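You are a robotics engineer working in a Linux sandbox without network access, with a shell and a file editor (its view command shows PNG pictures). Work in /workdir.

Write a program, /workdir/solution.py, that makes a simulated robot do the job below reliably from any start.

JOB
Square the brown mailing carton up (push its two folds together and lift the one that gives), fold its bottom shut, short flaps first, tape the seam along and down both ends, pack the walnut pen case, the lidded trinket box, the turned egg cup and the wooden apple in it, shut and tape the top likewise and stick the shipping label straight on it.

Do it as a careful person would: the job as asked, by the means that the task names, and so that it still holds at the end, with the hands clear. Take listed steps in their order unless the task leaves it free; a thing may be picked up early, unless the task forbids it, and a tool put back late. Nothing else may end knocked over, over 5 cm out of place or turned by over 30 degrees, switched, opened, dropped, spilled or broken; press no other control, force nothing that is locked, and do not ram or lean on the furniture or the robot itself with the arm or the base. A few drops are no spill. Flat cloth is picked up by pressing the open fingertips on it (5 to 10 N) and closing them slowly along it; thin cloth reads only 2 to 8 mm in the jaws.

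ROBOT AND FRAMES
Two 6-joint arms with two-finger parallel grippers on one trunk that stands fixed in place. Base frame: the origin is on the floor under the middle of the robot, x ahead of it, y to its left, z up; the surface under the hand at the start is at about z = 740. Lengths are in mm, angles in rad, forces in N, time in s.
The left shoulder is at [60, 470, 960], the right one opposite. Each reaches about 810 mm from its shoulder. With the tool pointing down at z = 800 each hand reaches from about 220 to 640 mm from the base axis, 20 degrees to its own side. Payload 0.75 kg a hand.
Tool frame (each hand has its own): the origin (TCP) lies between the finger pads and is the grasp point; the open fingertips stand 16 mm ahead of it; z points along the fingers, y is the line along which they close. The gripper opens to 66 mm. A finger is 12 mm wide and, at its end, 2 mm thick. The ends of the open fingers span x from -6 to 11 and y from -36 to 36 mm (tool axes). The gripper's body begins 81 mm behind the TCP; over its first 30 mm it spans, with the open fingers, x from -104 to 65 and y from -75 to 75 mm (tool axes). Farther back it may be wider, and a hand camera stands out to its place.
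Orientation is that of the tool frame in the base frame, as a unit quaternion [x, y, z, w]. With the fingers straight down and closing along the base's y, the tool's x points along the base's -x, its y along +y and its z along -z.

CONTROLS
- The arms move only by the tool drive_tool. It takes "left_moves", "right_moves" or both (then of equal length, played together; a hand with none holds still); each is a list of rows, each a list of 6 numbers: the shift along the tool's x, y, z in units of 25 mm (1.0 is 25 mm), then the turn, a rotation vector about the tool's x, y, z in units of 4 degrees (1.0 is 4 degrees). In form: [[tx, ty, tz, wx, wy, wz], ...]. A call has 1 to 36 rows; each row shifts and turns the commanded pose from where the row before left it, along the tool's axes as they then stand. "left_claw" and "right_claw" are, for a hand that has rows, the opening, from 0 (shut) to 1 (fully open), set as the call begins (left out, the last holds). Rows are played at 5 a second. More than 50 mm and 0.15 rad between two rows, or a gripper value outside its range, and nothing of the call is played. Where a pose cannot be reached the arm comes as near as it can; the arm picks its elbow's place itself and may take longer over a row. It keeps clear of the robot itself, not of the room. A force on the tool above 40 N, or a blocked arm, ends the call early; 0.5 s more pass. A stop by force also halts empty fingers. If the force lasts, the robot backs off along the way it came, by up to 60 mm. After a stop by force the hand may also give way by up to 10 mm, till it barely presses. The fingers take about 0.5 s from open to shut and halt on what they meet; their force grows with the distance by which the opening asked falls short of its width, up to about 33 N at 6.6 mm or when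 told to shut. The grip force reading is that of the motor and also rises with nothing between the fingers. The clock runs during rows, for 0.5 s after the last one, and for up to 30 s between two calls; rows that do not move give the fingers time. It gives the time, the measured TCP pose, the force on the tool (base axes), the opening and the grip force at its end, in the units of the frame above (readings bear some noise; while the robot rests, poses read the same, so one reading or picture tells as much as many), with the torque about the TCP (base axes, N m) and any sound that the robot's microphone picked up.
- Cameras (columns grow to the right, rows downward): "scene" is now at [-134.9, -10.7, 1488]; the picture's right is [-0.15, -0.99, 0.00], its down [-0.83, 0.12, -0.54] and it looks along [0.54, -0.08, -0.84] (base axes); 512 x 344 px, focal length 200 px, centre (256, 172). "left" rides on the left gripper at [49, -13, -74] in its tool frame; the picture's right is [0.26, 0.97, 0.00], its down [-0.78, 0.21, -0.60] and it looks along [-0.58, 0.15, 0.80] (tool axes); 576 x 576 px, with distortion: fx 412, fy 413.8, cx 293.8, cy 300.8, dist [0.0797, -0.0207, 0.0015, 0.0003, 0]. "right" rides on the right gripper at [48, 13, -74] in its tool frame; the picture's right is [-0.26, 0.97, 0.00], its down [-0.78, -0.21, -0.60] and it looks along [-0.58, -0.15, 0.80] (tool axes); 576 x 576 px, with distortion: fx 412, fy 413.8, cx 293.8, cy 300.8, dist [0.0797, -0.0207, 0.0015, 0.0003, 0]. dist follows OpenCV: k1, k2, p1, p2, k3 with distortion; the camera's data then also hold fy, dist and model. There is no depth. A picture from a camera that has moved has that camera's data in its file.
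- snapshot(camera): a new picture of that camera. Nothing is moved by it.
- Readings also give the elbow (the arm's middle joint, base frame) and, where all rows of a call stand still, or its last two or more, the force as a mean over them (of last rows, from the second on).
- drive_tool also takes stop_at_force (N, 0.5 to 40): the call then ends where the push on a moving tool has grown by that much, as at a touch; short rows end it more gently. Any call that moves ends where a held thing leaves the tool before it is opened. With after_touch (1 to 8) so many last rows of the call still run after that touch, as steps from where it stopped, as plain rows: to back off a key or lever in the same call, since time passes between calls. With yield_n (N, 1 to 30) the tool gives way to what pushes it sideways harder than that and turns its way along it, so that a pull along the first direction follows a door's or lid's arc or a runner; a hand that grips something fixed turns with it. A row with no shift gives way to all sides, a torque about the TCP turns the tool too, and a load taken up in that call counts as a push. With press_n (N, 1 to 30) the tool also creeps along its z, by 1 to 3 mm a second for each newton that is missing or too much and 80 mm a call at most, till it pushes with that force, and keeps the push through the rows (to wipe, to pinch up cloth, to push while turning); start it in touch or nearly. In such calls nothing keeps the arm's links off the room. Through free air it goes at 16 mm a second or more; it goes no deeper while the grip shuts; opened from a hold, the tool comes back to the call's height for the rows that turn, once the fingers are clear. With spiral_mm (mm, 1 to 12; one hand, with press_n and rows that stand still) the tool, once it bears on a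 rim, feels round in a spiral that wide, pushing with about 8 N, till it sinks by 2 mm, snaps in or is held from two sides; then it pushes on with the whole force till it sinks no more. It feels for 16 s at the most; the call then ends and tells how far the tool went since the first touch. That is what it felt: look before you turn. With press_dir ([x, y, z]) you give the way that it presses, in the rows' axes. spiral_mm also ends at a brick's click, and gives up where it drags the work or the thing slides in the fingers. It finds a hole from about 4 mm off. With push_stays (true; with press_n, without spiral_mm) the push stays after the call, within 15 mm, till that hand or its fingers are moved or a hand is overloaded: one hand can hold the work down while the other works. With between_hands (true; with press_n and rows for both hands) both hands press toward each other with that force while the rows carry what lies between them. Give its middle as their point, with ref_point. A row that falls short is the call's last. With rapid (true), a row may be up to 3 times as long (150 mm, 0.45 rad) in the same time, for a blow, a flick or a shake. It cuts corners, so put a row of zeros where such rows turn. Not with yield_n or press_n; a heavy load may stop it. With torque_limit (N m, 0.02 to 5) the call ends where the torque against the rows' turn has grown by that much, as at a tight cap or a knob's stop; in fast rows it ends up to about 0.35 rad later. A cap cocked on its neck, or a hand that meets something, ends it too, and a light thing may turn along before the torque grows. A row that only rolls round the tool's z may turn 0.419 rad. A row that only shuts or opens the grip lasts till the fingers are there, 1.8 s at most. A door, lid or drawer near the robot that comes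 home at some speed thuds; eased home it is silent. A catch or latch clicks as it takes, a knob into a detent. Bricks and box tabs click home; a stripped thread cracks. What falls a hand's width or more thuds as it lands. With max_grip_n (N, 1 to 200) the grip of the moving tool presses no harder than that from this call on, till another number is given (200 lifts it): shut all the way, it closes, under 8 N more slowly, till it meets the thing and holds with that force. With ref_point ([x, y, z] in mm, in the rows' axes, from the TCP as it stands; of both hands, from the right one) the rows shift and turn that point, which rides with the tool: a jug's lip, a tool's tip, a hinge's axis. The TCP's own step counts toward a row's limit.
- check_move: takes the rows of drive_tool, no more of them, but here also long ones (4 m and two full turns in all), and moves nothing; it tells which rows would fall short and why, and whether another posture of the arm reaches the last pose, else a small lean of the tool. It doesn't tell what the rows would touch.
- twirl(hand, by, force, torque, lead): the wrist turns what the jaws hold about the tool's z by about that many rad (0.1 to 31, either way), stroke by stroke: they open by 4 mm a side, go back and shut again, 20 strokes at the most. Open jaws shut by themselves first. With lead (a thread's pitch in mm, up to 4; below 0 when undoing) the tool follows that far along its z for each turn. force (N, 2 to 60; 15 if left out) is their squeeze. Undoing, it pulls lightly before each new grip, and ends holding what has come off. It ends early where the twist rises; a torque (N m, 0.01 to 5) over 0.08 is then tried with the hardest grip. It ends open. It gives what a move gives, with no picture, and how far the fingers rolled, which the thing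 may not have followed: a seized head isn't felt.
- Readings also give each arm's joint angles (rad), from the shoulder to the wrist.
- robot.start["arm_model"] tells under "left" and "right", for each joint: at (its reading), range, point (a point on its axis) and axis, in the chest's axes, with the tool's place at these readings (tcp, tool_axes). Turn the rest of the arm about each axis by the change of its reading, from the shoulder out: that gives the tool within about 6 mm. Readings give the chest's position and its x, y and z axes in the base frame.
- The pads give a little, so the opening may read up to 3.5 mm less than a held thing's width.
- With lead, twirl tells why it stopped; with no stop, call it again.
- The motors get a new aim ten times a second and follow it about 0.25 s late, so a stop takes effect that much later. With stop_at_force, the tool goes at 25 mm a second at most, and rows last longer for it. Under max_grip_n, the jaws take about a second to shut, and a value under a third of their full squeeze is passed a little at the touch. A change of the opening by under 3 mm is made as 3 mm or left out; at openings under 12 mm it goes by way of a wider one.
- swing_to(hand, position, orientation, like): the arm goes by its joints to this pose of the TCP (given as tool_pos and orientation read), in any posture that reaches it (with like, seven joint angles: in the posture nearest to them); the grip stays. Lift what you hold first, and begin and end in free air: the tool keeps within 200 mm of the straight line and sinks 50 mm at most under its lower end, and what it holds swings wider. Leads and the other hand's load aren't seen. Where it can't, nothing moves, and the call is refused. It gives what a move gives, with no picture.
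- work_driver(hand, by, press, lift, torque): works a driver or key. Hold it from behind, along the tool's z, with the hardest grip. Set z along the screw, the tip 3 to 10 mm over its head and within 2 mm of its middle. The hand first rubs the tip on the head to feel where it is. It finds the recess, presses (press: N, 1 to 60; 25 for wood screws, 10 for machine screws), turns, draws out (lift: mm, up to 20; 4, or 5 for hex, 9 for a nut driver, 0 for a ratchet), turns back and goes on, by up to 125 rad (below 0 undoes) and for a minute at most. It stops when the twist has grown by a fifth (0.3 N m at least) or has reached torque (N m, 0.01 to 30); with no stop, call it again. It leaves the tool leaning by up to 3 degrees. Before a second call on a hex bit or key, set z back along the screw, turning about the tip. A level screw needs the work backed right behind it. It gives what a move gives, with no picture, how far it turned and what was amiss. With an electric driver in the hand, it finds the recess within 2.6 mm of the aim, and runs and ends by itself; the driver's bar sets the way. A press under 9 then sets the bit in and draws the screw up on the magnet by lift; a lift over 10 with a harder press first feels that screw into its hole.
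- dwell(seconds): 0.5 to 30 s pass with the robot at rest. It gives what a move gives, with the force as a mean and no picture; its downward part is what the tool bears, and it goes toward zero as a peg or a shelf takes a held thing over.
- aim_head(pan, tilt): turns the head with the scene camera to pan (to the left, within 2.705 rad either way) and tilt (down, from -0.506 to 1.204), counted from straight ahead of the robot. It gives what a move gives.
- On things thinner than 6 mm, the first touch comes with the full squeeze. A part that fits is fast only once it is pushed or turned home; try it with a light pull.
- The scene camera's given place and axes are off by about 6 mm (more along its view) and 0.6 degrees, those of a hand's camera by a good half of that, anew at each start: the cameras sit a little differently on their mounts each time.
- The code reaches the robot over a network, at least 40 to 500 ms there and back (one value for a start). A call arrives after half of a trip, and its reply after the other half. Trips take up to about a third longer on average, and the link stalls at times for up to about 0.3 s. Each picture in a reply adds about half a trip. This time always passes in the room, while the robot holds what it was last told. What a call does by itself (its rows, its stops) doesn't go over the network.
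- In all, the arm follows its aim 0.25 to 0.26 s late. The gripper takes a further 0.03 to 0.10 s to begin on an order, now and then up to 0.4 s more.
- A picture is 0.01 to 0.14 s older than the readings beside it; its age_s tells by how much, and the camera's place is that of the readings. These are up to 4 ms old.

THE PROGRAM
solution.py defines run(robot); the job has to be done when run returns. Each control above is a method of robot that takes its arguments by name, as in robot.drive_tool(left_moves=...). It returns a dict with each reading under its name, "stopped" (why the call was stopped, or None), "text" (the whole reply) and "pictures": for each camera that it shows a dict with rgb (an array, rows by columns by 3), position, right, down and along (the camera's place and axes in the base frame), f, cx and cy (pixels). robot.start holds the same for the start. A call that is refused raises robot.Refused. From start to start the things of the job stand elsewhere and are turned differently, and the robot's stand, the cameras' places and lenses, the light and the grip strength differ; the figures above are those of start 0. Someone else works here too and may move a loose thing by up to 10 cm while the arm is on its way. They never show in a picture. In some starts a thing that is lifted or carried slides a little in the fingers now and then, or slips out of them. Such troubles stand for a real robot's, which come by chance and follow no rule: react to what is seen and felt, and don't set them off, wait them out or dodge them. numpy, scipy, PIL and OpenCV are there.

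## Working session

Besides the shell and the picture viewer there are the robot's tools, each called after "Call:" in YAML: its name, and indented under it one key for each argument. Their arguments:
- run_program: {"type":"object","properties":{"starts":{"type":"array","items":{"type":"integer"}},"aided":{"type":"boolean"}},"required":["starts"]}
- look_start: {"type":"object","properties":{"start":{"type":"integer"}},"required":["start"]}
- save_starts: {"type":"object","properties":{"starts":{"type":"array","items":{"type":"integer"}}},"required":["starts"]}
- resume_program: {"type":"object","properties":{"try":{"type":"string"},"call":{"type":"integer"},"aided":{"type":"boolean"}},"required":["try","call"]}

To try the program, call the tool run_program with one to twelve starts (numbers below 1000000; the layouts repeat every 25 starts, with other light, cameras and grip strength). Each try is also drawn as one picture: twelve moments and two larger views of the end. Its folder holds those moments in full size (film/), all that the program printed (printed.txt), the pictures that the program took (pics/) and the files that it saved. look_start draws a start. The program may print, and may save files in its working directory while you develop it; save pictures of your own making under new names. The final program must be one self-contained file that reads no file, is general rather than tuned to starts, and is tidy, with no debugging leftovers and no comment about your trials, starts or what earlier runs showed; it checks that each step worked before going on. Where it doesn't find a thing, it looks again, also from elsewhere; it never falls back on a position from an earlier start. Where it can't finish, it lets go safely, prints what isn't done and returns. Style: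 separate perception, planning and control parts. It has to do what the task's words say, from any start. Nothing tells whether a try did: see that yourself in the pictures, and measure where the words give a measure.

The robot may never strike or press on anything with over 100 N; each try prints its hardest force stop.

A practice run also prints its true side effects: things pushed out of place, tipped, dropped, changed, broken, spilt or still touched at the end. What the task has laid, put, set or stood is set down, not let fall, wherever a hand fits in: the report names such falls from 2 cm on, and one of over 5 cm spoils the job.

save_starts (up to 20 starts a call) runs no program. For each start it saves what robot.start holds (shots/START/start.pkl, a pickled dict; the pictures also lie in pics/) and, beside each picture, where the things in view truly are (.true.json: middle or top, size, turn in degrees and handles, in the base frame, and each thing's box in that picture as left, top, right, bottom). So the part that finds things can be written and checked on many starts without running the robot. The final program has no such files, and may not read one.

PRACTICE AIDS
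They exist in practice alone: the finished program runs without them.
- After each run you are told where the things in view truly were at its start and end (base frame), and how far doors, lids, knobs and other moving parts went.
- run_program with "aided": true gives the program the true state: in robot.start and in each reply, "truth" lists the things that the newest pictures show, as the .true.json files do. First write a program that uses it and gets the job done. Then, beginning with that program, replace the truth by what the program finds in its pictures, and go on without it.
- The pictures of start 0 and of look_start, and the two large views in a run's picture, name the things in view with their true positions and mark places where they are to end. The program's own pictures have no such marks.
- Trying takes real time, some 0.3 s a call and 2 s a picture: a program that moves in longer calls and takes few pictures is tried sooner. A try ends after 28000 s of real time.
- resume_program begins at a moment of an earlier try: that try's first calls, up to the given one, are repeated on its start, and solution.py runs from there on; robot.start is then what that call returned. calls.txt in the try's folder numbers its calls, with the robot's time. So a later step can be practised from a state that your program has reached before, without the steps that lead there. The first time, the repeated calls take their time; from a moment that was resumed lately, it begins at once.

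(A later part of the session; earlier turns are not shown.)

```bash
cd /workdir && cat src/40_paths.py src/42_routes.py src/44_poses.py
```

```text
# ======================================================================================
# Planning: paths
# ======================================================================================

ROW_TIME = 0.2


def straight_paths(ways, speed, least=1, spin=None):
    """Joint paths, one step a row, for {key: (arm, joints now, poses from the present one on)}.
    All ways have equally many poses and pass them together."""
    paths = {key: [q] for key, (_, q, _) in ways.items()}
    legs = len(next(iter(ways.values()))[2]) - 1
    step, spin = speed * ROW_TIME, spin or min(speed / 1000, 0.12)
    lengths = [max(max(np.array(way[k].apart(way[k + 1])) / [step, spin]) for _, _, way in ways.values())
               for k in range(legs)]
    lengths = np.maximum(lengths, least / legs)
    marks = np.r_[0, np.cumsum(lengths) + 1e-6 * np.arange(1, legs + 1)]
    for mark in np.linspace(0, marks[-1], int(np.ceil(marks[-1])) + 1)[1:]:
        k = min(np.searchsorted(marks, mark) - 1, legs - 1)
        for key, (arm, _, way) in ways.items():
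            pose = way[k].toward(way[k + 1], (mark - marks[k]) / (marks[k + 1] - marks[k]))
            q = arm.joints(pose, paths[key][-1])
            if q is None or arm.spare(q) < -0.04 or np.max(np.abs(q - paths[key][-1])) > 0.9:
                raise Failed(f"the {arm.name} arm can't pass {np.round(pose.p)}")
            paths[key].append(q)
    return {key: path[1:] for key, path in paths.items()}


def joint_path(arm, corners, speed=170.0):
    """A path through sets of joint angles, one step a row, easing in and out."""
    fine = np.concatenate([np.linspace(a, b, 24, endpoint=False) for a, b in zip(corners, corners[1:])]
                          + [corners[-1:]])
    poses = [arm.tool(q) for q in fine]
    steps = [max(*(np.array(a.apart(b)) / [speed * ROW_TIME, min(speed / 1400, 0.125)]), change / 0.14)
             for a, b, change in zip(poses, poses[1:], np.abs(np.diff(fine, axis=0)).max(axis=1))]
    marks = np.r_[0, np.cumsum(np.add(steps, 1e-6))]
    count = int(np.ceil(marks[-1])) + 2
    pace = np.cumsum(np.minimum(1, np.minimum(np.arange(count) + 1, count - np.arange(count)) / 2.5))
    return list(np.column_stack([np.interp(pace / pace[-1] * marks[-1], marks, joint)
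                                 for joint in fine.T]))


def looking(arm, eye, target, up, above):
    """The tool pose that puts the hand's camera at eye, with target that angle above the
    picture's middle, where the fingers hide less."""
    pose = Pose(eye, axes(target - eye, np.cross(target - eye, up))) @ arm.mount.inverse()
    return pose.turned(above * pose.R[:, 1], eye)


def calibration_postures(arm, middle, count=8):
    """Postures that show the flat carton from many sides and tell most about the arm's errors."""
    rng, probe = np.random.default_rng(0), Arm(arm.name)
    marks = middle + np.array([[x, y, 0] for x in (-110, 110) for y in (-150, 150)])
    options = []
    for _ in range(6000):
        eye = middle + rng.uniform([-250, -400, 230], [150, 400, 450])
        up = rz(rng.uniform(0, 2 * np.pi))[:, 0]
        pose = looking(arm, eye, middle, up, 8 * DEG)
        q = arm.joints(pose)
        if (arm.spare(q) > 0.12 and q[4] > 0.35 and abs(q[3]) < 1.5 and abs(q[5]) < 2.4
                and 930 < pose.p[2] and 250 < pose.p[0] < 600 and pose.R[2, 2] < -0.2
                and 340 < np.linalg.norm(eye - middle) < 540):
            def seen(errors):
                probe.errors = errors
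                local = camera_pose(probe, q).inverse()(marks)
                return (local[:, :2] / local[:, 2:]).ravel() * 412

            J = np.column_stack([seen(0.01 * e) - seen(0 * e) for e in np.diag(ERROR_SPREAD)]) * 100
            options.append((q, J.T @ J))
            if len(options) == 80:
                break
    chosen, information = [], np.eye(12)
    while options and len(chosen) < count:
        best = int(np.argmax([np.linalg.slogdet(information + gain)[1] for _, gain in options]))
        q, gain = options.pop(best)
        chosen.append(q)
        information += gain
    return chosen


def in_turn(start, postures):
    """The postures in an order that keeps the moves between them short."""
    left, ordered = list(postures), [start]
    while left:
        ordered.append(left.pop(int(np.argmin([np.abs(q - ordered[-1]).max() for q in left]))))
    return ordered[1:]


# ======================================================================================
# Planning: keeping clear
# ======================================================================================

# Balls (x, y, z, radius) that cover a finger, counted from its inner face, and the gripper's body.
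FINGER_BALLS = np.array([[3.8, 2, 11, 5], [4, 4, 2, 9], [4, 7, -12, 13], [-7, 12, -28, 13],
                         [11, 12, -28, 13], [-15, 16, -45, 15], [15, 16, -45, 15],
                         [-8, 16, -68, 16], [8, 16, -68, 16]])
BODY_BALLS = np.array([[x, y, -92, 18] for x in (-20, 12) for y in (-62, -31, 0, 31, 62)]
                      + [[x, y, -122, 25] for x in (-81, -53) for y in (-10, 10)]
                      + [[54, -10, -86, 19], [54, 10, -86, 19], [-10, 0, -122, 33],
                         [0, 0, -165, 38], [0, 0, -200, 40]])
FINGERS = 2 * len(FINGER_BALLS)


def balls_in(part):
    """Balls that cover a block."""
    radius = max(part.size.min() * 0.62, 14.0)
    counts = np.ceil(part.size / (1.62 * radius)).astype(int)
    grid = itertools.product(*[((np.arange(n) + 0.5) / n - 0.5) * s for n, s in zip(counts, part.size)])
    centres = part.pose(list(grid))
    return np.column_stack([centres, np.full(len(centres), radius)])


def hand_balls(gap, carried=()):
    """The gripper, and the blocks that it carries, as balls in the tool's frame."""
    finger = FINGER_BALLS + [0, gap / 2, 0, 0]
    return np.concatenate([finger, finger * [1, -1, 1, 1], BODY_BALLS, *map(balls_in, carried)])


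def arm_balls(arm, q, balls):
    """The hand's balls and the links' in the room."""
    tool, points, _ = arm.chain(q)
    links = np.r_[np.linspace(points[0], points[2], 6)[2:], np.linspace(points[2], points[3], 8)[1:-1]]
    return np.r_[np.column_stack([tool(balls[:, :3]), balls[:, 3]]),
                 np.column_stack([links, np.full(len(links), 34.0)])]


def ball_gap(some, others):
    apart = np.linalg.norm(some[:, None, :3] - others[:, :3], axis=2)
    return np.min(apart - some[:, 3:] - others[:, 3])


class Room:
    """What has to be kept clear of: blocks, and the balls of an arm."""

    def __init__(self, blocks, other=None):
        self.centres = np.array([part.pose.p for part in blocks])
        self.turns = np.array([part.pose.R for part in blocks])
        self.halves = np.array([part.size / 2 for part in blocks])
        self.rounding = np.array([[part.rounding] for part in blocks])
        self.other = other

    def clearance(self, balls):
        local = (balls[None, :, :3] - self.centres[:, None]) @ self.turns
        beyond = np.abs(local) - self.halves[:, None]
        x, y, z = beyond[..., 0] + self.rounding, beyond[..., 1] + self.rounding, beyond[..., 2]
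        side = np.hypot(np.maximum(x, 0), np.maximum(y, 0)) + np.minimum(np.maximum(x, y), 0) - self.rounding
        distance = np.hypot(np.maximum(side, 0), np.maximum(z, 0)) + np.minimum(np.maximum(side, z), 0)
        least = np.min(distance - balls[:, 3])
        if self.other is not None:
            least = min(least, ball_gap(balls, self.other) - 10)
        return least


def plan_route(arm, balls, start, goal, room, upright=None, margin=22.0):
    """Sets of joint angles from start to goal between which the arm keeps clear, and keeps the
    direction upright (in the tool's frame) pointing up."""
    reach = np.array([600, 600, 450, 250, 250, 150.0])

    def clearance(q):
        if upright is not None and arm.tool(q).R[2] @ upright < np.cos(35 * DEG):
            return -100.0
        return room.clearance(arm_balls(arm, q, balls))

    def length(corners):
        return sum(np.linalg.norm((b - a) * reach) for a, b in zip(corners, corners[1:]))

    ends = [(q, clearance(q) - 2) for q in (start, goal)]

    def free(a, b):
        count = int(length([a, b]) / 14) + 2
        for k in sorted(range(1, count), key=lambda k: -(k & -k)):
            q = a + (b - a) * k / count
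            if clearance(q) < min(margin, *[room + 0.1 * length([q, end]) for end, room in ends]):
                return False
        return True

    def ways_out(q):
        tool = arm.tool(q)
        for back, up in ((0, 0), (50, 0), (0, 70), (60, 60), (0, 150), (120, 0), (50, 170), (30, 260)):
            out = arm.joints(tool.backed(back).shifted(Z * up), q)
            if back + up == 0:
                yield [q]
            elif arm.spare(out) > 0 and out[4] * np.sign(q[4]) > 0.2 and free(q, out):
                yield [q, out]

    if free(start, goal):
        return [start, goal]
    options = sorted((a + b[::-1] for a in ways_out(start) for b in list(ways_out(goal))), key=length)
    rng = np.random.default_rng(0)
    for detour in [0] + [0.4] * 4 + [0.8] * 8:
        for corners in options:
            k = int(np.argmax([length(corners[i:i + 2]) for i in range(len(corners) - 1)])) + 1
            a, b = corners[k - 1], corners[k]
            middle = (a + b) / 2 + detour * (rng.normal(size=6) * [0.5, 0.5, 0.5, 1, 0.6, 1] - [0, 0.6, 0, 0, 0, 0])
            if arm.spare(middle) > 0 and abs(middle[4]) > 0.2 and clearance(middle) > min(margin, ends[0][1], ends[1][1]) \
                    and free(a, middle) and free(middle, b):
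                return corners[:k] + [middle] + corners[k:]
    raise Failed(f"the {arm.name} arm finds no clear way to {np.round(arm.tool(goal).p)}")


class Way:
    """Poses that an arm's tool is to pass with the fingers gap apart. start holds the joint
    angles for the first one. room is the least distance (mm) on the way from an obstacle, from
    the end of the arm's reach, or between the gripper's body and the table."""

    def __init__(self, arm, poses, gap, balls, room, cost=0.0, detail=None):
        self.arm, self.poses, self.gap, self.cost, self.detail = arm, poses, gap, cost, detail
        self.start, self.room, self.balls, chosen = None, -1000.0, [], None
        first = arm.joints(poses[0])
        for penalty in () if first is None else (0, 12):
            path = [other_wrist(first) if penalty else first]
            while len(path) < len(poses) and path[-1] is not None:
                path.append(arm.joints(poses[len(path)], path[-1]))
            if path[-1] is None:
                return
            if len(path) < 2 or np.abs(np.diff(path, axis=0)).max() < 1.3:
                spare = min(200 * min(min(arm.spare(q), abs(q[4]) - 0.15) for q in path), 60)
                if min(spare, 25) - penalty > min(self.room, 25):
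                    chosen, self.start, self.room = path, path[0], spare
            if self.room > 13:
                break
        if self.room > 0:
            self.balls = [arm_balls(arm, q, balls) for q in chosen]
            body = np.concatenate([each[FINGERS:FINGERS + len(BODY_BALLS)] for each in self.balls])
            self.room = min(self.room, room.clearance(np.concatenate(self.balls)),
                            np.min(body[:, 2] - body[:, 3]) - TABLE)

    def __getitem__(self, index):
        return self.poses[index]


def best_way(arm, options, gap, room, carried=(), enough=25.0):
    """Of options (cost, poses, detail), the way with the most room for its cost, or None."""
    best, top, balls = None, -np.inf, hand_balls(gap, carried)
    for cost, poses, detail in options:
        if enough - cost > top:
            way = Way(arm, poses, gap, balls, room, cost, detail)
            if way.room > 0 and min(way.room, enough) - cost > top:
                best, top = way, min(way.room, enough) - cost
    return best
# ======================================================================================
# Planning: where the tool stands against the things (angles in degrees)
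# ======================================================================================

WORK = Pose([366, -75, TABLE], rz(-48 * DEG))                    # where both hands reach the carton
TIPPED = Pose([390, -130, TABLE], rz(-68 * DEG) @ rx(-SQUARE))   # where it lies while it is turned over
PARKED = {"left": np.array([0.15, -0.15, 1.6, 0, 1.6, 0]), "right": np.array([-0.1, -0.15, 1.6, 0, 1.6, 0])}
SIGNS = (1, -1)

# The places in the carton, from its floor's middle. The gripper only fits in near the middle,
# so the last two items stand on the pen case.
SLOTS = {"pen case": (0, -9, 0), "trinket box": (0, 43, 0), "egg cup": (36, -9, 26), "apple": (-34, -9, 26)}


def tip_at(point, R, x=3.8, y=0.0, z=FINGERTIP):
    """The tool pose with orientation R whose spot (x, y, z) lies at point."""
    return Pose(point - R @ [x, y, z], R)


def edge_at(point, R, depth, sign=-1):
    """As tip_at, for the fingers' edge that faces sign * x, depth behind the tips."""
    return tip_at(point, R, 3.8 + sign * (4.6 + 0.36 * depth), z=FINGERTIP - depth)


def stop_pose(place, out, height):
    """The shut fingers on the table, as a stop for the flat carton's left fold."""
    return tip_at(place([-LONG / 2 - 1 - out, -36, height]), place.R @ ry(-30 * DEG) @ axes(-Z, -Y), y=-2)


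def fold_pose(place, lean, over=None):
    """The open fingers' edges on the right fold, leaning over it by over."""
    over = np.interp(lean, [10, 60, 78], [10, -5, -10]) if over is None else over
    fold = [LONG / 2 + 1 + SHORT * np.cos(lean * DEG), -10, 4.3 + SHORT * np.sin(lean * DEG)]
    return edge_at(place(fold), place.R @ ry((20 - over) * DEG) @ axes(-Z, X), np.interp(lean, [2, 60], [7, 12]))


def tips_on_flap(carton, k, angle, spot, R, face=-1, y=0.0):
    """The fingertips on a flap's outer (face -1) or inner face, at spot (along, from the crease)."""
    flap = carton.flap(k, 0, angle * DEG)
    normal = face * flap.R[:, 1]
    room = CARD / 2 + 4.6 * abs(normal @ R[:, 0]) + (0 if y else 2 * abs(normal @ R[:, 1]))
    return tip_at(flap([spot[0], 0, spot[1]]) + room * normal, R, y=y)


def flap_stroke(carton, k, along, stages, toward, y=0.0):
    """Poses that fold a flap in by its outer face, from stages (angle, distance from the crease,
    lean of the tool). toward is the way of the tool's x in the crease's frame."""
    return [tips_on_flap(carton, k, angle, (along, distance),
                         carton.hinge(k).R @ rx(lean * DEG) @ axes(-Z, toward), y=y)
            for angle, distance, lean in stages]


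def flap_pinch(carton, k, angle, spot, side, sign):
    """The tips on both faces of a flap, coming from its free edge (side 0) or its +x end (90)."""
    z = ry(side * DEG) @ -Z
    return carton.flap(k, 0, angle * DEG) @ tip_at([spot[0], 0, spot[1]], axes(z, sign * np.cross(Y, z)))


def carry_path(carton, goal, lift, steps=9):
    """The carton's poses on its way to goal, its lowest corner lift above the table meanwhile."""
    corners = carton.placed(Pose()).boxes().reshape(-1, 3)
    between = [carton.pose.toward(goal.pose, share) for share in np.linspace(0, 1, steps)]
    return ([carton.pose] + [pose.shifted(Z * (TABLE + lift - pose(corners)[:, 2].min())) for pose in between]
            + [goal.pose])


GUN_GRIP = tip_at(np.array([-40, -17, 13]), axes(-Z, X))
GUN_IN_HAND = GUN.blocks_at(GUN_GRIP.inverse())


def gun_lift(pose):
    """The tool's poses that lift the lying gun: its handle first, so that it doesn't twist."""
    raised = [(pose @ GUN_GRIP).turned(pose.R[:, 1] * a * DEG, pose([150, 0, 0])) for a in (0, 15, 30)]
    return raised + [raised[-1].shifted(45 * Z)]


def roller_pose(carton, x, z, rise):
    """The tool's pose that holds the gun's roller at (x, 0, z) of the carton, the handle rise
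    above the carton's -x."""
    R = carton.pose.R @ ry(rise * DEG) @ axes(-Y, X)
    return Pose(carton.pose([x, 0, z]) - R @ ROLLER, R) @ GUN_GRIP


def label_pinch(pose, sign):
    """The tips on the end of the label that hangs over its feeder."""
    return pose @ tip_at(np.array([-30, 0, FEEDER_TOP]), ry(28 * DEG) @ axes(X, sign * Y))


def label_descent(pose, sign):
    """The tool's poses that bring the label's far end down first, then the rest, to pose."""
    return [pose @ tip_at(np.array([50 - 80 * np.cos(a), 0, 2 + 80 * np.sin(a)]), ry(25 * DEG) @ axes(X, sign * Y))
            for a in np.array([40, 30, 20, 10, 3]) * DEG]


def alike(pose, symmetry):
    """The poses in which a thing stands just as in this one."""
    return [pose @ Pose(R=rz(a)) for a in np.arange(0, 2 * np.pi - 1e-6, symmetry or 15 * DEG)]


def grips(thing, tilts):
    """(cost, the tool's pose in the thing's frame) for the ways to hold an item, cheapest first."""
    options = [(0.12 * tilt + 0.12 * abs(along) + (sign < 0) * 0.1,
                tip_at(np.array([along, 0, thing.hold]), ry(sign * tilt * DEG) @ axes(-Z, X),
                       z=FINGERTIP - thing.depth))
               for tilt in tilts for sign in SIGNS[:1 + (tilt > 0)]
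               for along in ((0, 25, -25) if thing.symmetry else (0,))]
    return sorted(options, key=lambda option: option[0])
```

```bash
cd /workdir && cat src/46_planner.py
```

```text
# ======================================================================================
# Planning: the hands' ways for each part of the job
# ======================================================================================


class Planner:
    """Chooses ways for the two arms among the given blocks. Raises Failed where there is none."""

    def __init__(self, left, right, blocks):
        self.left, self.right, self.blocks = left, right, list(blocks)

    def way(self, what, arms, options, gap, parts=(), carried=(), enough=25.0):
        """The best of options (cost, poses, detail) for one of the arms, clear of parts too."""
        room, options = Room(self.blocks + list(parts)), list(options)
        ways = [best_way(arm, options, gap, room, carried, enough) for arm in arms]
        if not any(ways):
            raise Failed(f"there is no room or reach to {what}")
        return max(filter(None, ways), key=lambda way: min(way.room, enough) - way.cost)

    def viewing(self, arms, target, distance, directions, parts):
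        """A pose from which a hand's camera sees target, in one of the directions from it."""
        ways = []
        for arm in arms:
            options = [(k, [looking(arm, target + distance * unit(direction), target, up, 22 * DEG)], None)
                       for k, direction in enumerate(directions) for up in (Z, X, -X, Y, -Y)
                       if abs(unit(direction) @ up) < 0.95]
            ways.append(best_way(arm, options, FULL_GAP, Room(self.blocks + parts), enough=40))
        if not any(ways):
            raise Failed("there is no place to look from")
        return max(filter(None, ways), key=lambda way: min(way.room, 40) - way.cost)

    # ---- the carton

    def sliding(self, start, goal):
        """The open fingertips on the flat carton, from start to goal."""
        spots = [tip_at(np.array([SHORT / 2, 0, 10]), axes(-Z, sign * Y)) for sign in SIGNS]
        return self.way("slide the carton", [self.right, self.left],
                        [(0, [(start @ spot).backed(60), start @ spot, goal @ spot], None) for spot in spots],
                        FULL_GAP)

    def squaring(self, place):
        """The ways of the hand that stops the left fold and of the one that lifts the right."""
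        stop = [stop_pose(place, 8, 70), stop_pose(place, 2, 2), stop_pose(place, 2, 2).backed(170)]
        first = fold_pose(place, 2).shifted(8 * place.R[:, 0])
        lift = ([first.shifted(70 * Z), first] + [fold_pose(place, lean) for lean in (25, 50, 78)]
                + [fold_pose(place, lean, 58) for lean in (78, 110, 145)])
        return (self.way("stop the left fold", [self.left], [(0, stop, None)], 0),
                self.way("lift the right fold", [self.right], [(0, lift, None)], FULL_GAP))

    def standing_up(self, carton):
        """A pinch of the lying carton's upper wall that stands it at the place of work."""
        goal = carton.placed(WORK).resting()
        path, options = carry_path(carton, goal, 45), []
        for sign in SIGNS:
            grip = carton.placed(Pose()).hinge(2) @ Pose([0, 0, -3], axes(-Z, sign * X))
            first = carton.pose @ grip
            across = unit(np.cross(Z, first.R[:, 2]))
            approach = [first.backed(back).turned(across * dip * DEG, first.backed(back)(FINGERTIP * Z))
                        for back, dip in ((105, 30), (50, 18))]
            options.append((0, approach + [pose @ grip for pose in path] + [(goal.pose @ grip).backed(100)], goal))
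        return self.way("stand the carton up", [self.right], options, 56)

    def tipping(self, carton):
        """The two hands' ways that clasp the carton's ends and lay it on its side. Their detail is
        the outward direction of the wall at each pose."""
        path, ways = carry_path(carton, carton.placed(TIPPED).resting(), 22), []
        for arm, end in ((self.left, -1), (self.right, 1)):
            options = []
            for roll, first, last in itertools.product(range(0, 360, 30), *[(0, -14, 14)] * 2):
                tilts = np.interp(np.arange(len(path)), [1, len(path) - 2], [first, last]) * DEG
                toward = rx(roll * DEG) @ Y
                poses = [pose @ tip_at(np.array([end * END, -24, 26]),
                                       axes(np.sin(tilt) * toward - end * np.cos(tilt) * X, toward),
                                       x=3.8 + 4.6 * np.clip(tilt / 0.1, -1, 1))
                         for pose, tilt in zip(path, tilts)]
                options.append((0.1 * abs(first - last), [poses[0].backed(25)] + poses + [poses[-1].backed(25)],
                                [end * pose.R[:, 0] for pose in path]))
            ways.append(self.way("tip the carton over", [arm], options, 36))
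        return ways

    def spreading(self, carton):
        """The ways that push both long flaps out from inside."""
        ways = []
        for arm, k, along in ((self.left, 2, 45), (self.right, 0, -45)):
            options = []
            for side in (0, 10, 20):
                R = carton.hinge(k).R @ ry(side * np.sign(along) * DEG) @ rx(20 * DEG) @ axes(-Z, Y)
                poses = [tips_on_flap(carton, k, angle, (along, 55), R, 1) for angle in np.linspace(22, -122, 9)]
                options.append((0.2 * side, [poses[0].shifted(45 * Z)] + poses, None))
            ways.append(self.way("spread the flaps", [arm], options, 0, carton.blocks(without=[k])))
        return ways

    def raising(self, carton):
        """The pinches that bring the spread long flaps upright again."""
        ways = []
        for arm, k in ((self.left, 2), (self.right, 0)):
            options = []
            for sign, side in itertools.product(SIGNS, (30, 15, 45)):
                poses = [flap_pinch(carton, k, angle, (50, FLAP - 24), side, sign)
                         for angle in np.linspace(carton.flaps[0, k] / DEG, 10, 9)]
                options.append((0.3 * abs(side - 30), [poses[0].backed(50)] + poses, None))
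            ways.append(self.way("raise the flaps", [arm], options, 26, carton.blocks(without=[k])))
        return ways

    def folding_short(self, carton):
        """The strokes that fold both short flaps: the left with shut fingers, the right with one
        of its open ones, so that it ends as a wedge between the flaps."""
        angles, parts = (-25, -10, 10, 30, 50, 70, 92), carton.blocks(without=[1, 3])
        shut, spread = [], []
        for sign, most in itertools.product(SIGNS, (80, 70, 60)):
            stages = zip(angles, (52, 50, 48, 47, 46, 44, 42), np.minimum((80, 80, 75, 58, 46, 42, 42), most))
            shut.append((0.5 * (80 - most), flap_stroke(carton, 3, 22, stages, sign * X), None))
            stages = zip(angles, (58, 58, 58, 59, 60, 62, 63), np.minimum((80, 80, 72, 55, 36, 16, 0), most))
            spread.append((0.5 * (80 - most), flap_stroke(carton, 1, -22, stages, sign * X, sign * 34), None))
        parts = [part for part in parts if part.size[0] > SHORT + 10]
        return (self.way("fold the near short flap", [self.left], shut, 0, parts),
                self.way("fold the far short flap", [self.right], spread, FULL_GAP, parts))

    def pinching_long(self, carton):
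        """The left hand's pinch on the end of its long flap, which folds that over the short ones."""
        options = []
        for side, sign in itertools.product((90, 70, 100), SIGNS):
            spot = ry(side * DEG) @ [0, 0, -26] + [LONG / 2 - 2.5, 0, FLAP - 14 * (side / 90) ** 2]
            poses = [flap_pinch(carton, 2, angle, spot[::2], side, sign)
                     for angle in [*np.linspace(carton.flaps[0, 2] / DEG, 62, 9), 40]]
            options.append((0.15 * abs(90 - side), [poses[0].backed(45)] + poses + [poses[-1].backed(45)], None))
        return self.way("pinch the long flap", [self.left], options, 24)

    def pushing_long(self, carton):
        """The right hand's stroke that folds the other long flap."""
        angles = np.linspace(min(carton.flaps[0, 0] / DEG, 30) - 16, 92, 9)
        stages = list(zip(angles, np.linspace(56, 52, 9), np.clip(85 - angles, 10, 36)))
        return self.way("fold the long flap", [self.right],
                        [(0, flap_stroke(carton, 0, -55, stages, sign * Y), None) for sign in SIGNS], 24)

    def pressing_long(self, carton):
        """The left hand's stroke that presses its half folded long flap home."""
        angles = np.linspace(15, 91, 7)
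        stages = list(zip(angles, [54] * 7, np.clip(85 - angles, 5, 45)))
        return self.way("press the long flap", [self.left],
                        [(0, flap_stroke(carton, 2, 60, stages, sign * X), None) for sign in SIGNS], 0)

    def holding_shut(self, carton):
        """The left hand's way down on both long flaps, a finger on each."""
        R = carton.pose.R @ ry(-15 * DEG) @ axes(-Z, -X)
        return self.way("hold the flaps down", [self.left],
                        [(0, [tip_at(carton.pose([-72, 0, LID + z]), R) for z in (68, 39, 27, 14, 0)], None)], FULL_GAP)

    def holding_aside(self, carton):
        """The left hand's way down on its long flap, out of the gun's path."""
        pose = tip_at(carton.pose([-60, 58, LID]), carton.pose.R @ rx(-35 * DEG) @ axes(-Z, -Y), x=-0.8)
        return self.way("hold the carton", [self.left], [(0, [pose.shifted(25 * Z), pose], None)], 40)

    # ---- tape and label

    def taking_gun(self, pose):
        lift = gun_lift(pose)
        return self.way("take the tape gun", [self.right], [(0, [lift[0].backed(110)] + lift, None)], 50)

    def taping(self, carton):
        """The gun's way over the carton. Its detail is the handle's rise on the near wall."""
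        out = END + ROLLER_RADIUS
        over = [(out + 15, 0, 100), (out, -4, 120), (out, 50, 120), (85, 64, 90), (85, 64, 70), (85, 64, 50),
                (-90, 64, 50)]
        options = [(0.3 * rise, [roller_pose(carton, *stage) for stage in
                                 over + [(-out, 45, rise), (-out, -4, rise), (-out, -4, 62), (-out - 50, 10, 62)]], rise)
                   for rise in (20, 28, 36)]
        return self.way("tape the seam", [self.right], options, GUN.width, carried=GUN_IN_HAND)

    def labelling(self, pose, carton):
        """The ways that take the label and bring it down, and that of the hand that presses it.
        Their detail is the label's pose on the carton."""
        plans = []
        for (arm, other), sign, heading, side in itertools.product(
                ((self.left, self.right), (self.right, self.left)), SIGNS, (0, np.pi), SIGNS):
            goal, pinch = carton.pose @ Pose([0, 33 * side, LID], rz(heading)), label_pinch(pose, sign)
            descent = label_descent(goal, sign)
            take = [pinch.backed(70), pinch, pinch.shifted(pose.R @ [-10, 0, 20]), pinch.shifted(pose.R @ [-60, 0, 90])]
            presses = [[goal @ tip_at(np.array([x, 0, z]), ry(15 * DEG) @ axes(-Z, turned * X))
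                        for x, z in ((38, 30), (38, 0), (-40, 0))] for turned in SIGNS]
            try:
                ways = (self.way("", [arm], [(0, take, goal)], 30, carton.blocks(), enough=15),
                        self.way("", [arm], [(0, [descent[0].shifted(25 * Z)] + descent + [descent[-1].backed(90)], goal)], 8),
                        self.way("", [other], [(0, poses, goal) for poses in presses], 30))
            except Failed:
                continue
            plans.append((sum(min(way.room, 25) - 10 * (way.start[4] < 0) for way in ways) + side, ways))
        if not plans:
            raise Failed("there is no room or reach to move the label")
        return max(plans, key=lambda plan: plan[0])[1]

    # ---- the items

    def moving(self, thing, pose, goals, parts, tilts, rise=20):
        """The ways that take an item at pose and set it at the best of goals (cost, pose).
        Their detail is the item's pose."""
        room, best, top = Room(self.blocks + parts), None, -np.inf
        goals = [(cost, each) for cost, goal in goals for each in alike(goal, thing.symmetry)]
        for (cost, grip), arm in itertools.product(grips(thing, tilts), (self.right, self.left)):
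            if 24 - cost - goals[0][0] <= top:
                break
            options = ((0, [(each @ grip).backed(105), each @ grip, (each @ grip).shifted(45 * Z)], each)
                       for each in alike(pose, thing.symmetry))
            take = best_way(arm, options, min(thing.width + 18, FULL_GAP), room, enough=12)
            if take:
                options = ((extra, [(each @ grip).shifted(35 * Z).backed(rise), (each @ grip).shifted(35 * Z),
                                    each @ grip, (each @ grip).backed(rise + 45)], each)
                           for extra, each in goals if arm.may_reach(each.p))
                put = best_way(arm, options, thing.width + 8, room, enough=12)
                if put and put.start[4] * take.start[4] > 0:
                    score = min(take.room, 12) + min(put.room, 12) - cost - put.cost
                    if score > top:
                        best, top = (take, put), score
        return best

    def raking(self, thing, pose, parts):
        """The way of open fingers that draw a long item nearer by its far edge."""
        room, options = Room(self.blocks + parts), []
        for each, tilt, sign, distance in itertools.product(alike(pose, np.pi), (25, 33, 41, 48), SIGNS, (130, 100, 70, 45)):
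            pull, nearer = -distance * each.R[:, 1], min(np.linalg.norm(each.p - arm.shoulder) for arm in (self.left, self.right))
            gain = nearer - min(np.linalg.norm(each.p + pull - arm.shoulder) for arm in (self.left, self.right))
            if gain > 0.5 * distance and room.clearance(balls_in(thing.blocks[0].placed(each.shifted(pull)))) > 5:
                edge = edge_at(each([0, 20, 26]), each.R @ rx(tilt * DEG) @ axes(-Z, sign * Y), 18, -sign)
                behind = edge.shifted(12 * each.R[:, 1])
                options.append((0.3 * tilt - 0.15 * gain + 10, [behind.shifted(60 * Z), behind, edge.shifted(pull),
                                                               behind.shifted(pull + 60 * Z)], each.shifted(pull)))
        return self.way("draw the item nearer", [self.right, self.left], options, FULL_GAP, parts)


# ======================================================================================
# Planning: the use of the table
# ======================================================================================


def later_ways(planner):
    """The ways and the carton's blocks for all that is done to it once it stands."""
    open_down = Carton(WORK).resting()
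    open_up = open_down.folded(90).over().placed(WORK).resting()
    tipped = open_down.folded(90).placed(TIPPED).resting()
    ways = [*planner.tipping(open_down.folded(90)), planner.standing_up(tipped.over()),
            *planner.spreading(open_up), *planner.raising(open_up.folded(np.array([-68, 0, -68, 0]))),
            *planner.folding_short(open_up), planner.pinching_long(open_up), planner.taping(open_up)]
    return ways, open_down.blocks() + tipped.blocks() + open_up.folded(np.array([-110, 0, -110, 0])).blocks()


def early_ways(planner, start, place):
    """The same for sliding the flat carton from start to place, squaring it and standing it up."""
    slid = place @ Pose([-30, 0, 0])
    ways = [*planner.squaring(place), planner.standing_up(lying_carton(slid, SQUARE))]
    cartons = [lying_carton(each, lean * DEG) for each, lean in ((place, 45), (place, 90), (slid, 115), (slid, 145))]
    if place is not start:
        ways.append(planner.sliding(start, place))
        cartons += [lying_carton(start.toward(place, share), FLAT_LEAN) for share in (0.5, 1)]
    return ways, [part for carton in cartons for part in carton.blocks()]


def swept_room(ways, blocks):
    """The room that ways and blocks take up as low down as things stand."""
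    balls = np.concatenate([each for way in ways for each in way.balls])
    return Room(blocks, balls[balls[:, 2] - balls[:, 3] < TABLE + 90])


def intrudes(room, name, pose, margin=12.0):
    return room.clearance(np.concatenate([part.skin for part in THINGS[name].blocks_at(pose)])) < margin


def plan_workplace(left, right, fixtures, things, start):
    """Where the flat carton, now at start, is best squared up, and the room to be kept free."""
    places = sorted([(10 + 0.04 * np.hypot(x - start.p[0], y - start.p[1]), on_table(x, y, start.yaw))
                     for x in range(350, 441, 15) for y in range(-230, -20, 20)], key=lambda each: each[0])
    best, least = None, np.inf
    for fixed, extra in ((("label", "tape gun"), 0), (("label",), 30)):
        planner = Planner(left, right, fixtures + blocks_of({name: things[name] for name in fixed}))
        later = None
        for cost, place in [(0, start)] + places:
            if extra + cost >= least:
                break
            try:
                ways, blocks = early_ways(planner, start, place)
                later = later or later_ways(planner)
            except Failed:
                continue
            if not any(intrudes(Room(blocks), name, things[name]) for name in fixed):
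                room = swept_room(ways + later[0], blocks + later[1])
                loose = [name for name in things if name not in fixed and intrudes(room, name, things[name])]
                cost += extra + 3 * len(loose) + 2 * max(0, 16 - min(way.room for way in ways))
                if cost < least:
                    best, least = (place, room, loose), cost
    if best is None:
        raise Failed("there is no place to square the carton up")
    return best


def free_spots(name, pose, table, taken, keep_free=None):
    """(cost, pose) for the places on the table where a thing, now at pose, could stand. Cheap are
    those that the right arm reaches with ease, since it does the packing."""
    thing, shoulder, spots = THINGS[name], Arm("right").shoulder, []
    corners = np.concatenate([part.corners for part in thing.blocks]) @ pose.R.T
    for x, y in itertools.product(range(230, 660, 20), range(-800, 400, 20)):
        if all(cv2.pointPolygonTest(table, (float(x + a), float(y + b)), True) > 4 for a, b, _ in corners[::2]):
            stretch = np.hypot(x - shoulder[0], y - shoulder[1]) - (560 if thing.symmetry else 620)
            spots.append((np.clip(0.08 * stretch, 0, 9) + 0.006 * np.hypot(x - pose.p[0], y - pose.p[1]),
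                          on_table(x, y, pose.yaw)))
    skin = np.concatenate([part.skin for part in thing.blocks])[::4, :3]
    rooms = [(Room(taken), 24)] + ([(keep_free, 20)] if keep_free else [])
    return [(cost, spot) for cost, spot in sorted(spots, key=lambda each: each[0])
            if all(room.clearance(np.c_[spot(skin) + Z * 22, np.zeros(len(skin))]) > margin for room, margin in rooms)]
```

```bash
cd /workdir && cat src/50_control.py src/60_cell.py src/62_handling.py
```

```text
# ======================================================================================
# Control
# ======================================================================================


class Hand:
    """What one arm has been told, and what it has read."""

    def __init__(self, name):
        self.name, self.arm = name, Arm(name)
        self.motor = self.read = self.force = self.gap = None
        self.sent = None             # the commanded pose, as the robot counts it
        self.goal = None             # the joint angles wanted, as motor readings
        self.sense = np.zeros(6)     # the way each joint moved last
        self.trim = np.zeros(6)      # correction learnt at the present goal
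        self.push = np.zeros(3)      # force that the tool is to exert
        self.point = np.zeros(3)     # where on the tool it does so
        self.load = None             # weight (N) of what it carries, and its place on the tool
        self.held = None             # the name of the thing that it holds, and its pose on the tool

    @property
    def q(self):
        return self.goal + self.arm.offsets

    @property
    def aim(self):
        return self.arm.tool(self.q)

    @property
    def pose(self):
        return self.arm.tool(self.motor + self.arm.offsets)

    @property
    def carried(self):
        return THINGS[self.held[0]].blocks_at(self.held[1]) if self.held else []

    @property
    def balls(self):
        return arm_balls(self.arm, self.motor + self.arm.offsets, hand_balls(self.gap, self.carried))

    def restart(self):
        """Takes the measured pose for the commanded one, as the robot does after a stop."""
        self.sent, self.goal = self.read, self.motor.copy()
        self.sense, self.trim, self.push = np.zeros(6), np.zeros(6), np.zeros(3)

    @property
    def lag(self):
        return self.aim(self.point) - self.pose(self.point)

    def lean_in(self, sideways, upright, press=None):
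        """Adds the push that makes up for the tool's lag, up to the given forces. Along press,
        if that is given, the push is just that."""
        free = np.eye(3) if press is None else np.eye(3) - np.outer(unit(press), unit(press))
        values, ways = np.linalg.eigh(self.arm.stiffness(self.q, self.aim(self.point)))
        stiffness = ways * np.minimum(values, 0.8) @ ways.T
        push = free @ (self.push + 0.8 * stiffness @ free @ self.lag)
        push[:2] *= min(1, sideways / (np.linalg.norm(push[:2]) + 1e-9))
        push[2] = np.clip(push[2], -upright, upright)
        self.push = push if press is None else push + press

    def row(self, q, push=None):
        """The row that leads to true joint angles q, ahead of friction, push and load."""
        goal = q - self.arm.offsets
        step = goal - self.goal
        self.sense = np.clip(self.sense + step / (0.15 * DEG), -1, 1)
        self.trim *= np.exp(-np.abs(step) / (6 * DEG))
        self.goal, tool = goal, self.arm.tool(q)
        if push is not None:
            self.push = np.array(push, float)
        torques = self.arm.torques(q, self.push, tool(self.point))
        if self.load is not None:
            torques += self.arm.torques(q, Z * self.load[0], tool(self.load[1]))
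        target = self.arm.tool(goal + self.trim - self.arm.friction_lag(q, self.sense)
                               + torques / JOINT_STIFFNESS)
        distance, angle = self.sent.apart(target)
        target = self.sent.toward(target, min(1, 49 / max(distance, 1e-6), 0.147 / max(angle, 1e-6)))
        change, self.sent = self.sent.inverse() @ target, target
        return [*map(float, change.p / 25), *map(float, turn_vector(change.R) / (4 * DEG))]


class Body:
    """Moves the arms along true poses. Raises Failed where the robot stops them."""

    def __init__(self, robot):
        self.robot = robot
        self.hands = {name: Hand(name) for name in HANDS}
        self.left, self.right = self.hands["left"], self.hands["right"]
        self.take(robot.start)
        for hand in self.hands.values():
            hand.restart()

    def take(self, reply):
        self.reply = reply
        for name, hand in self.hands.items():
            hand.read = Pose(reply[f"{name}_tool_pos"],
                             Rotation.from_quat(reply[f"{name}_orientation"]).as_matrix())
            rough = np.delete(np.array(reply[f"{name}_joint angles"], float), 2)
            fine = hand.arm.joints(hand.read, rough)
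            agree = fine is not None and np.max(np.abs(fine - rough)) < 0.008
            hand.motor = fine if agree else rough
            hand.force = np.array(reply[f"{name}_force"], float)
            hand.gap = reply[f"{name}_finger_gap"]

    def follow(self, paths, claws=None, pushes=None, **options):
        """Plays joint paths ({hand: one set of angles a row}) together. pushes gives, for a
        hand, the force to exert at each row."""
        count = max(len(path) for path in paths.values())
        for first in range(0, count, 36):
            call = dict(options)
            for hand, path in paths.items():
                force = (pushes or {}).get(hand, [None])
                call[f"{hand.name}_moves"] = [
                    hand.row(path[min(k, len(path) - 1)], force[min(k, len(force) - 1)])
                    for k in range(first, min(first + 36, count))]
                if claws and hand in claws:
                    call[f"{hand.name}_claw"] = float(np.clip(claws[hand] / FULL_GAP, 0, 1))
            self.take(self.robot.drive_tool(**call))
            if self.reply["stopped"]:
                for hand in paths:
                    hand.restart()
                raise Failed(f"the move was stopped ({self.reply['stopped']})")

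    def travel(self, hand, corners, speed=170.0, gap=None):
        """Goes through sets of joint angles. Rows can't lead through a straight wrist, so that
        stretch is made by the joints."""
        legs = [[corners[0]]]
        for a, b in zip(corners, corners[1:]):
            if a[4] * b[4] < 0:
                before, after = np.clip((a[4] + np.sign(a[4]) * np.array([-0.2, 0.2])) / (a[4] - b[4]), 0, 1)
                legs[-1].append(a + (b - a) * before)
                legs.append([a + (b - a) * after])
            legs[-1].append(b)
        for leg in legs:
            if leg is not legs[0]:
                self.swing(hand, leg[0])
            self.follow({hand: joint_path(hand.arm, leg, speed)}, None if gap is None else {hand: gap})

    def swing(self, hand, q):
        goal = q - hand.arm.offsets
        target = hand.arm.tool(goal)
        self.take(self.robot.swing_to(
            hand=hand.name, position=target.p.tolist(), like=np.insert(goal, 2, 0.0).tolist(),
            orientation=Rotation.from_matrix(target.R).as_quat().tolist()))
        sense = np.sign(goal - hand.goal)
        hand.restart()
        if self.reply["stopped"] or np.max(np.abs(hand.motor - goal)) > 0.2:
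            raise Failed(f"the {hand.name} arm did not swing through")
        hand.sent, hand.goal, hand.sense = target, goal, sense

    def move(self, goals, speed=120.0, pushes=None, rows=1, **options):
        """Moves hands straight to poses ({hand: pose, or a list of poses}), together."""
        ways = {hand: [hand.aim] + (way if isinstance(way, list) else [way])
                for hand, way in goals.items()}
        paths = straight_paths({hand: (hand.arm, hand.q, way) for hand, way in ways.items()}, speed, rows)
        ramps = {hand: np.linspace(hand.push, force, len(paths[hand]) + 1)[1:]
                 for hand, force in (pushes or {}).items()}
        self.follow(paths, pushes=ramps, **options)

    def press(self, pushes, rows=3):
        """Changes the forces that hands exert ({hand: force}) where they stand."""
        self.move({hand: hand.aim for hand in pushes}, pushes=pushes, rows=rows)

    def trace(self, goals, step=9.0, most=(12, 12), extra=1, gaps=None, press=None):
        """As move, but step by step, pushing as hard as it takes to stay on the way, within
        most (sideways and upright, N), and with the force press if that is given. extra more
        steps are spent at the end. gaps gives a hand's openings along the way."""
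        ways = {hand: (hand.arm, hand.q, [hand.aim] + (way if isinstance(way, list) else [way]))
                for hand, way in goals.items()}
        paths = straight_paths(ways, step / (2 * ROW_TIME), spin=0.06)
        count = len(next(iter(paths.values())))
        for k in range(0, count + 2 * extra, 2):
            for hand in goals:
                hand.lean_in(*most, press)
            claws = {hand: np.interp((k + 2) / count, np.linspace(0, 1, len(each)), each)
                     for hand, each in (gaps or {}).items()}
            self.follow({hand: path[k:k + 2] or path[-1:] for hand, path in paths.items()}, claws)

    def settle(self, *hands, within=1.2):
        """Corrects the command until the free-moving hands read where they should be."""
        for _ in range(4):
            off = [hand for hand in hands if np.any(np.array(hand.pose.apart(hand.aim))
                                                    > [within, 0.6 * within * DEG])]
            if not off:
                return
            for hand in off:
                miss = hand.goal - hand.motor
                clear = np.abs(miss) > 0.08 * DEG
                hand.sense = np.where(clear, np.sign(miss), hand.sense)
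                hand.trim = np.clip(hand.trim + 0.8 * miss * clear, -3 * DEG, 3 * DEG)
            self.follow({hand: [hand.q] for hand in off})

    def claw(self, gap, *hands):
        self.follow({hand: [hand.q] * 4 for hand in hands}, dict.fromkeys(hands, gap))

    def wait(self, seconds):
        self.take(self.robot.dwell(seconds=seconds))

    def aim_head(self, pan, tilt):
        self.take(self.robot.aim_head(pan=pan, tilt=tilt))


class Eyes:
    """Takes pictures, corrected for what is known of each camera, with the robot masked out."""

    def __init__(self, body):
        self.body, self.gains, self.head_error = body, {}, Pose()

    def view(self, hand=None):
        """A view from a hand's camera, or from the head's."""
        name = hand.name if hand else "scene"
        picture = self.body.robot.snapshot(camera=name)["pictures"][name]
        view = View(picture, hand and hand.name, hand and hand.motor.copy(), self.gains.get(name, 1.0))
        if hand:
            motor = hand.arm.joints(view.pose @ CAMERA_MOUNT[name].inverse(), hand.motor)
            if motor is not None and np.max(np.abs(motor - hand.motor)) < 0.03:
                view.motor = motor
            view.pose = camera_pose(hand.arm, view.motor)
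            view.hide_fingers(view.pose @ hand.arm.mount.inverse(), hand.gap)
        else:
            view.pose = view.pose @ self.head_error
        for other in self.body.hands.values():
            if other is not hand:
                view.hide(other.balls)
        return view


# ======================================================================================
# The job: keeping track of the scene and getting about in it
# ======================================================================================


class Cell:
    """The robot, and what it knows of the table and the things on it."""

    def __init__(self, robot):
        self.body = Body(robot)
        self.eyes = Eyes(self.body)
        self.left, self.right = self.body.left, self.body.right
        self.fixtures, self.table = [PLATFORM], None
        self.things, self.packed, self.carton = {}, {}, None     # packed: poses in the carton's frame

    def planner(self, without=()):
        return Planner(self.left.arm, self.right.arm, self.fixtures + blocks_of(self.things, without))

    def carton_blocks(self, carton=None):
        """The carton's blocks, and those of what is in it."""
        carton = carton or self.carton
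        if carton is None:
            return []
        return carton.blocks() + [part.placed(carton.pose) for part in blocks_of(self.packed)]

    # ---- getting about

    def other(self, hand):
        return self.left if hand is self.right else self.right

    def go(self, hand, q, gap=None):
        """Takes a hand to joint angles q, clear of everything, and opens it to gap."""
        room = Room([TABLE_TOP] + self.fixtures + blocks_of(self.things) + self.carton_blocks(),
                    self.other(hand).balls)
        balls = hand_balls(hand.gap if gap is None else gap, hand.carried)
        upright = hand.held[1].R[:, 2] if hand.held and hand.held[0] in ITEMS else None
        self.body.travel(hand, plan_route(hand.arm, balls, hand.q, q, room, upright), gap=gap)

    def begin(self, way):
        """Takes a hand to the start of its way, and returns that hand."""
        hand = self.body.hands[way.arm.name]
        self.go(hand, way.start, None if hand.held else way.gap)
        return hand

    def alone(self, way):
        """As begin, with the other hand out of the way."""
        self.park(self.other(self.body.hands[way.arm.name]))
        return self.begin(way)

    def park(self, *hands):
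        for hand in hands or (self.left, self.right):
            if np.abs(hand.q - PARKED[hand.name]).max() > 0.2:
                self.go(hand, PARKED[hand.name])

    # ---- seeing

    def calibrate(self):
        """Finds the flat carton and measures the cameras and the arms against it."""
        body, eyes, arms = self.body, self.eyes, {name: hand.arm for name, hand in self.body.hands.items()}
        body.follow({hand: joint_path(hand.arm, [hand.q, PARKED[name]]) for name, hand in body.hands.items()},
                    dict.fromkeys(body.hands.values(), FULL_GAP))
        for pan, tilt in ((-0.25, 0.9), (-0.6, 0.9), (0.2, 0.9)):
            body.aim_head(pan, tilt)
            flat = find_on_table([eyes.view()], {"card": list(FLAT_BOXES)}, np.pi, facing=-SQUARE)
            if flat:
                break
        else:
            raise Failed("the flat carton isn't to be seen")
        outlines, fingertips = [], []
        for name, hand in body.hands.items():
            views = []
            for q in in_turn(hand.q, calibration_postures(hand.arm, flat(FLAT_MIDDLE))):
                body.travel(hand, [hand.q, q])
                views.append(eyes.view(hand))
            body.travel(hand, [hand.q, PARKED[name]])
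            eyes.gains[name] = colour_gains(views, flat)
            for view in views:
                view.balance(eyes.gains[name])
            outlines += filter(None, [lock_on(view, flat(FLAT_BOXES)) for view in views])
            fingertips.append(Fingertips(views))
        if min(sum(outline.view.hand == name for outline in outlines) for name in HANDS) < 4:
            raise Failed("the hands' cameras don't show the flat carton well")
        flat, misses = calibrate(arms, outlines, fingertips, flat)
        if max(misses[:len(outlines)]) > 2.5:
            raise Failed("the pictures of the flat carton don't agree")
        body.aim_head(-0.25, 0.9)
        eyes.head_error = Pose()
        head = eyes.view()
        eyes.gains["scene"] = colour_gains([head], flat)
        head.balance(eyes.gains["scene"])
        eyes.head_error = head_error(head, flat)
        self.carton, self.table = lying_carton(flat, FLAT_LEAN), find_table(head)

    def solids(self, without=()):
        """What may hide a thing or be taken for it: the carton and the other things."""
        carton = [] if self.carton is None or "carton" in without else list(self.carton.boxes())
        return carton + [points for name, pose in self.things.items() if name not in without
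                         for solids in placed_looks(THINGS[name].looks, pose).values() for points in solids]

    def sight(self, name, view, anywhere=False):
        """Notes where the view shows a thing, near its known place or anywhere. False if nowhere."""
        thing = THINGS[name]
        pose = find_on_table([view], thing.looks, thing.symmetry, None if anywhere else self.things[name],
                             self.solids([name]))
        if pose:
            self.things[name] = pose
        return bool(pose)

    def seek(self, names):
        """Finds things with the head's camera, and failing that with those of the hands."""
        head = self.eyes.view()
        missing = [name for name in names if not (name in self.things and self.sight(name, head))]
        if missing:
            self.park()
            head = self.eyes.view()
            missing = [name for name in missing if not self.sight(name, head, True)]
        for x, y in ((420, 130), (600, 0), (600, -250), (400, -550), (330, -200)):
            if missing:
                hand = self.alone(self.planner().viewing([self.left.arm, self.right.arm], on_table(x, y).p, 380,
                                                         [Z - 0.4 * X, Z - X], self.carton_blocks()))
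                view = self.eyes.view(hand)
                missing = [name for name in missing if not self.sight(name, view, True)]
        if missing:
            raise Failed(f"the {missing[0]} isn't to be seen")

    def look_closely(self, name, hand):
        """Notes where a hand's camera shows a thing that it is about to take."""
        if not self.sight(name, self.eyes.view(hand)):
            self.park(hand)
            self.seek([name])
            raise Failed(f"the {name} isn't where it was")

    def track(self, *hands, flaps=(), expected=None):
        """Notes where the head's and the given hands' cameras show the carton, and the angles of
        the given flaps. It is looked for as expected, or else as it was last seen."""
        views, others = [self.eyes.view(hand) for hand in (None, *hands)], self.solids(["carton"])
        guess = expected or self.carton
        carton = fit_carton(views, guess, others, flaps)
        if carton is None:
            guess = find_carton(views[0], guess, others)
            carton = guess and fit_carton(views, guess, others, flaps)
        if carton is None:
            raise Failed("the carton isn't as it should be")
        self.carton = carton
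        return carton


# ======================================================================================
# The job: handling the loose things
# ======================================================================================

UPRIGHT_GRIPS, ALL_GRIPS = (0, 8, 14, 20, 28), (0, 10, 20, 30, 40, 50)


def grip_on(cell, hand, name, pose):
    """Shuts a hand on a thing that stands at pose, and checks by the fingers' gap that it has it."""
    cell.body.claw(0, hand)
    if not -7 < hand.gap - THINGS[name].width < 4:
        raise Failed(f"the fingers missed the {name}")
    hand.held = (name, hand.aim.inverse() @ pose)
    del cell.things[name]


def let_go(cell, hand, gap):
    """Opens a hand and returns the pose in which it leaves the thing that it held."""
    name, pose = hand.held[0], hand.aim @ hand.held[1]
    if hand.gap < THINGS[name].width - 12:
        raise Failed(f"the {name} has slipped out")
    cell.body.claw(gap, hand)
    hand.held = hand.load = None
    return pose


def move_item(cell, name, goals, tilts, rise=20):
    """Sets an item at the best of goals(), which gives (cost, pose) pairs, and returns its pose
    there. None if no hand can do that."""
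    body = cell.body

    def plan():
        carton = cell.carton
        if carton.flaps[0, 0] < -45 * DEG:    # spread flaps give way
            carton = carton.folded(np.array([-82, 0, -82, 0]))
        options = goals()
        return options and cell.planner([name]).moving(THINGS[name], cell.things[name], options,
                                                       cell.carton_blocks(carton), tilts, rise)

    ways = plan()
    if ways:
        hand = cell.alone(ways[0])
        cell.look_closely(name, hand)
        ways = plan()
    if not ways:
        return None
    take, put = ways
    hand = cell.alone(take)
    body.move({hand: take[1].backed(45)})
    body.settle(hand)
    body.move({hand: take[1]}, 50)
    body.settle(hand)
    grip_on(cell, hand, name, take.detail)
    body.move({hand: take[2]}, 80)
    cell.begin(put)
    body.move({hand: put[1]}, 80)
    body.settle(hand)
    body.move({hand: put[2].shifted(0.5 * Z)}, 30)
    cell.things[name] = put.detail
    let_go(cell, hand, put.gap)
    body.move({hand: put[3]}, 80)
    return put.detail


def rake(cell, name):
    """Draws an item that is too far to be gripped nearer."""
    body = cell.body
    for look in (True, False):
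        way = cell.planner([name]).raking(THINGS[name], cell.things[name], cell.carton_blocks())
        hand = cell.alone(way)
        if look:
            cell.look_closely(name, hand)
    body.move({hand: way[1]}, 50)
    body.settle(hand)
    body.trace({hand: way[2]}, 14, (6, 6))
    body.move({hand: way[3]}, 60, pushes={hand: 0 * Z})
    cell.things[name] = way.detail
    cell.park(hand)
    cell.seek([name])


def spots_for(cell, name, keep_free=None):
    return free_spots(name, cell.things[name], cell.table,
                      blocks_of(cell.things, [name]) + cell.carton_blocks(), keep_free)


def pack(cell, name):
    """Puts an item in its place in the carton, by way of a handier place if need be."""
    def slot():
        return [(0, cell.carton.pose @ Pose(np.add(SLOTS[name], FLOOR * Z)))]

    def handier():
        now = np.linalg.norm(cell.things[name].p - cell.right.arm.shoulder)
        return [(cost, spot) for cost, spot in spots_for(cell, name)
                if np.linalg.norm(spot.p - cell.right.arm.shoulder) < max(now - 25, 560)
                and np.linalg.norm(spot.p - cell.things[name].p) > 30]

    for _ in range(5):
        cell.park()
        cell.track()
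        cell.seek([name])
        pose = move_item(cell, name, slot, UPRIGHT_GRIPS, 100)
        if pose:
            cell.packed[name] = cell.carton.pose.inverse() @ cell.things.pop(name)
            return
        if not move_item(cell, name, handier, ALL_GRIPS):
            if not THINGS[name].symmetry:
                break
            rake(cell, name)
    raise Failed(f"the {name} can't be brought to the carton")


def take_gun(cell):
    """Lifts the tape gun with the right hand, and returns the pose in which it lay."""
    body, hand = cell.body, cell.right
    cell.sight("tape gun", cell.eyes.view())
    cell.begin(cell.planner(["tape gun"]).taking_gun(cell.things["tape gun"]))
    cell.look_closely("tape gun", hand)
    pose = cell.things["tape gun"]
    way = cell.planner(["tape gun"]).taking_gun(pose)
    body.move({hand: [way[0], way[1].backed(35)]})
    body.settle(hand)
    body.move({hand: way[1]}, 40)
    body.settle(hand)
    grip_on(cell, hand, "tape gun", pose)
    hand.load = (5.0, hand.held[1]([25, 0, 29]))
    body.move({hand: way[2:]}, 60)
    return pose


def lay_gun(cell, pose):
    body, hand = cell.body, cell.right
    way = cell.planner().taking_gun(pose)
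    cell.go(hand, hand.arm.joints(way[-1], way.start))
    body.settle(hand)
    body.move({hand: [way[3], way[2]]}, 50)
    hand.load = (2.0, hand.load[1])
    body.move({hand: way[1]}, 40)
    hand.load = None
    body.press({hand: 0 * Z}, 2)
    cell.things["tape gun"] = pose
    let_go(cell, hand, way.gap)
    body.move({hand: way[0]})


def put_aside(cell, name, keep_free):
    """Moves a thing out of the room that is to be kept free. False if that can't be done now."""
    if name in ITEMS:
        return bool(move_item(cell, name, lambda: spots_for(cell, name, keep_free), ALL_GRIPS))
    for _, spot in spots_for(cell, name, keep_free):
        try:
            cell.planner([name]).taking_gun(spot)
        except Failed:
            continue
        take_gun(cell)
        lay_gun(cell, spot)
        return True
    return False
```

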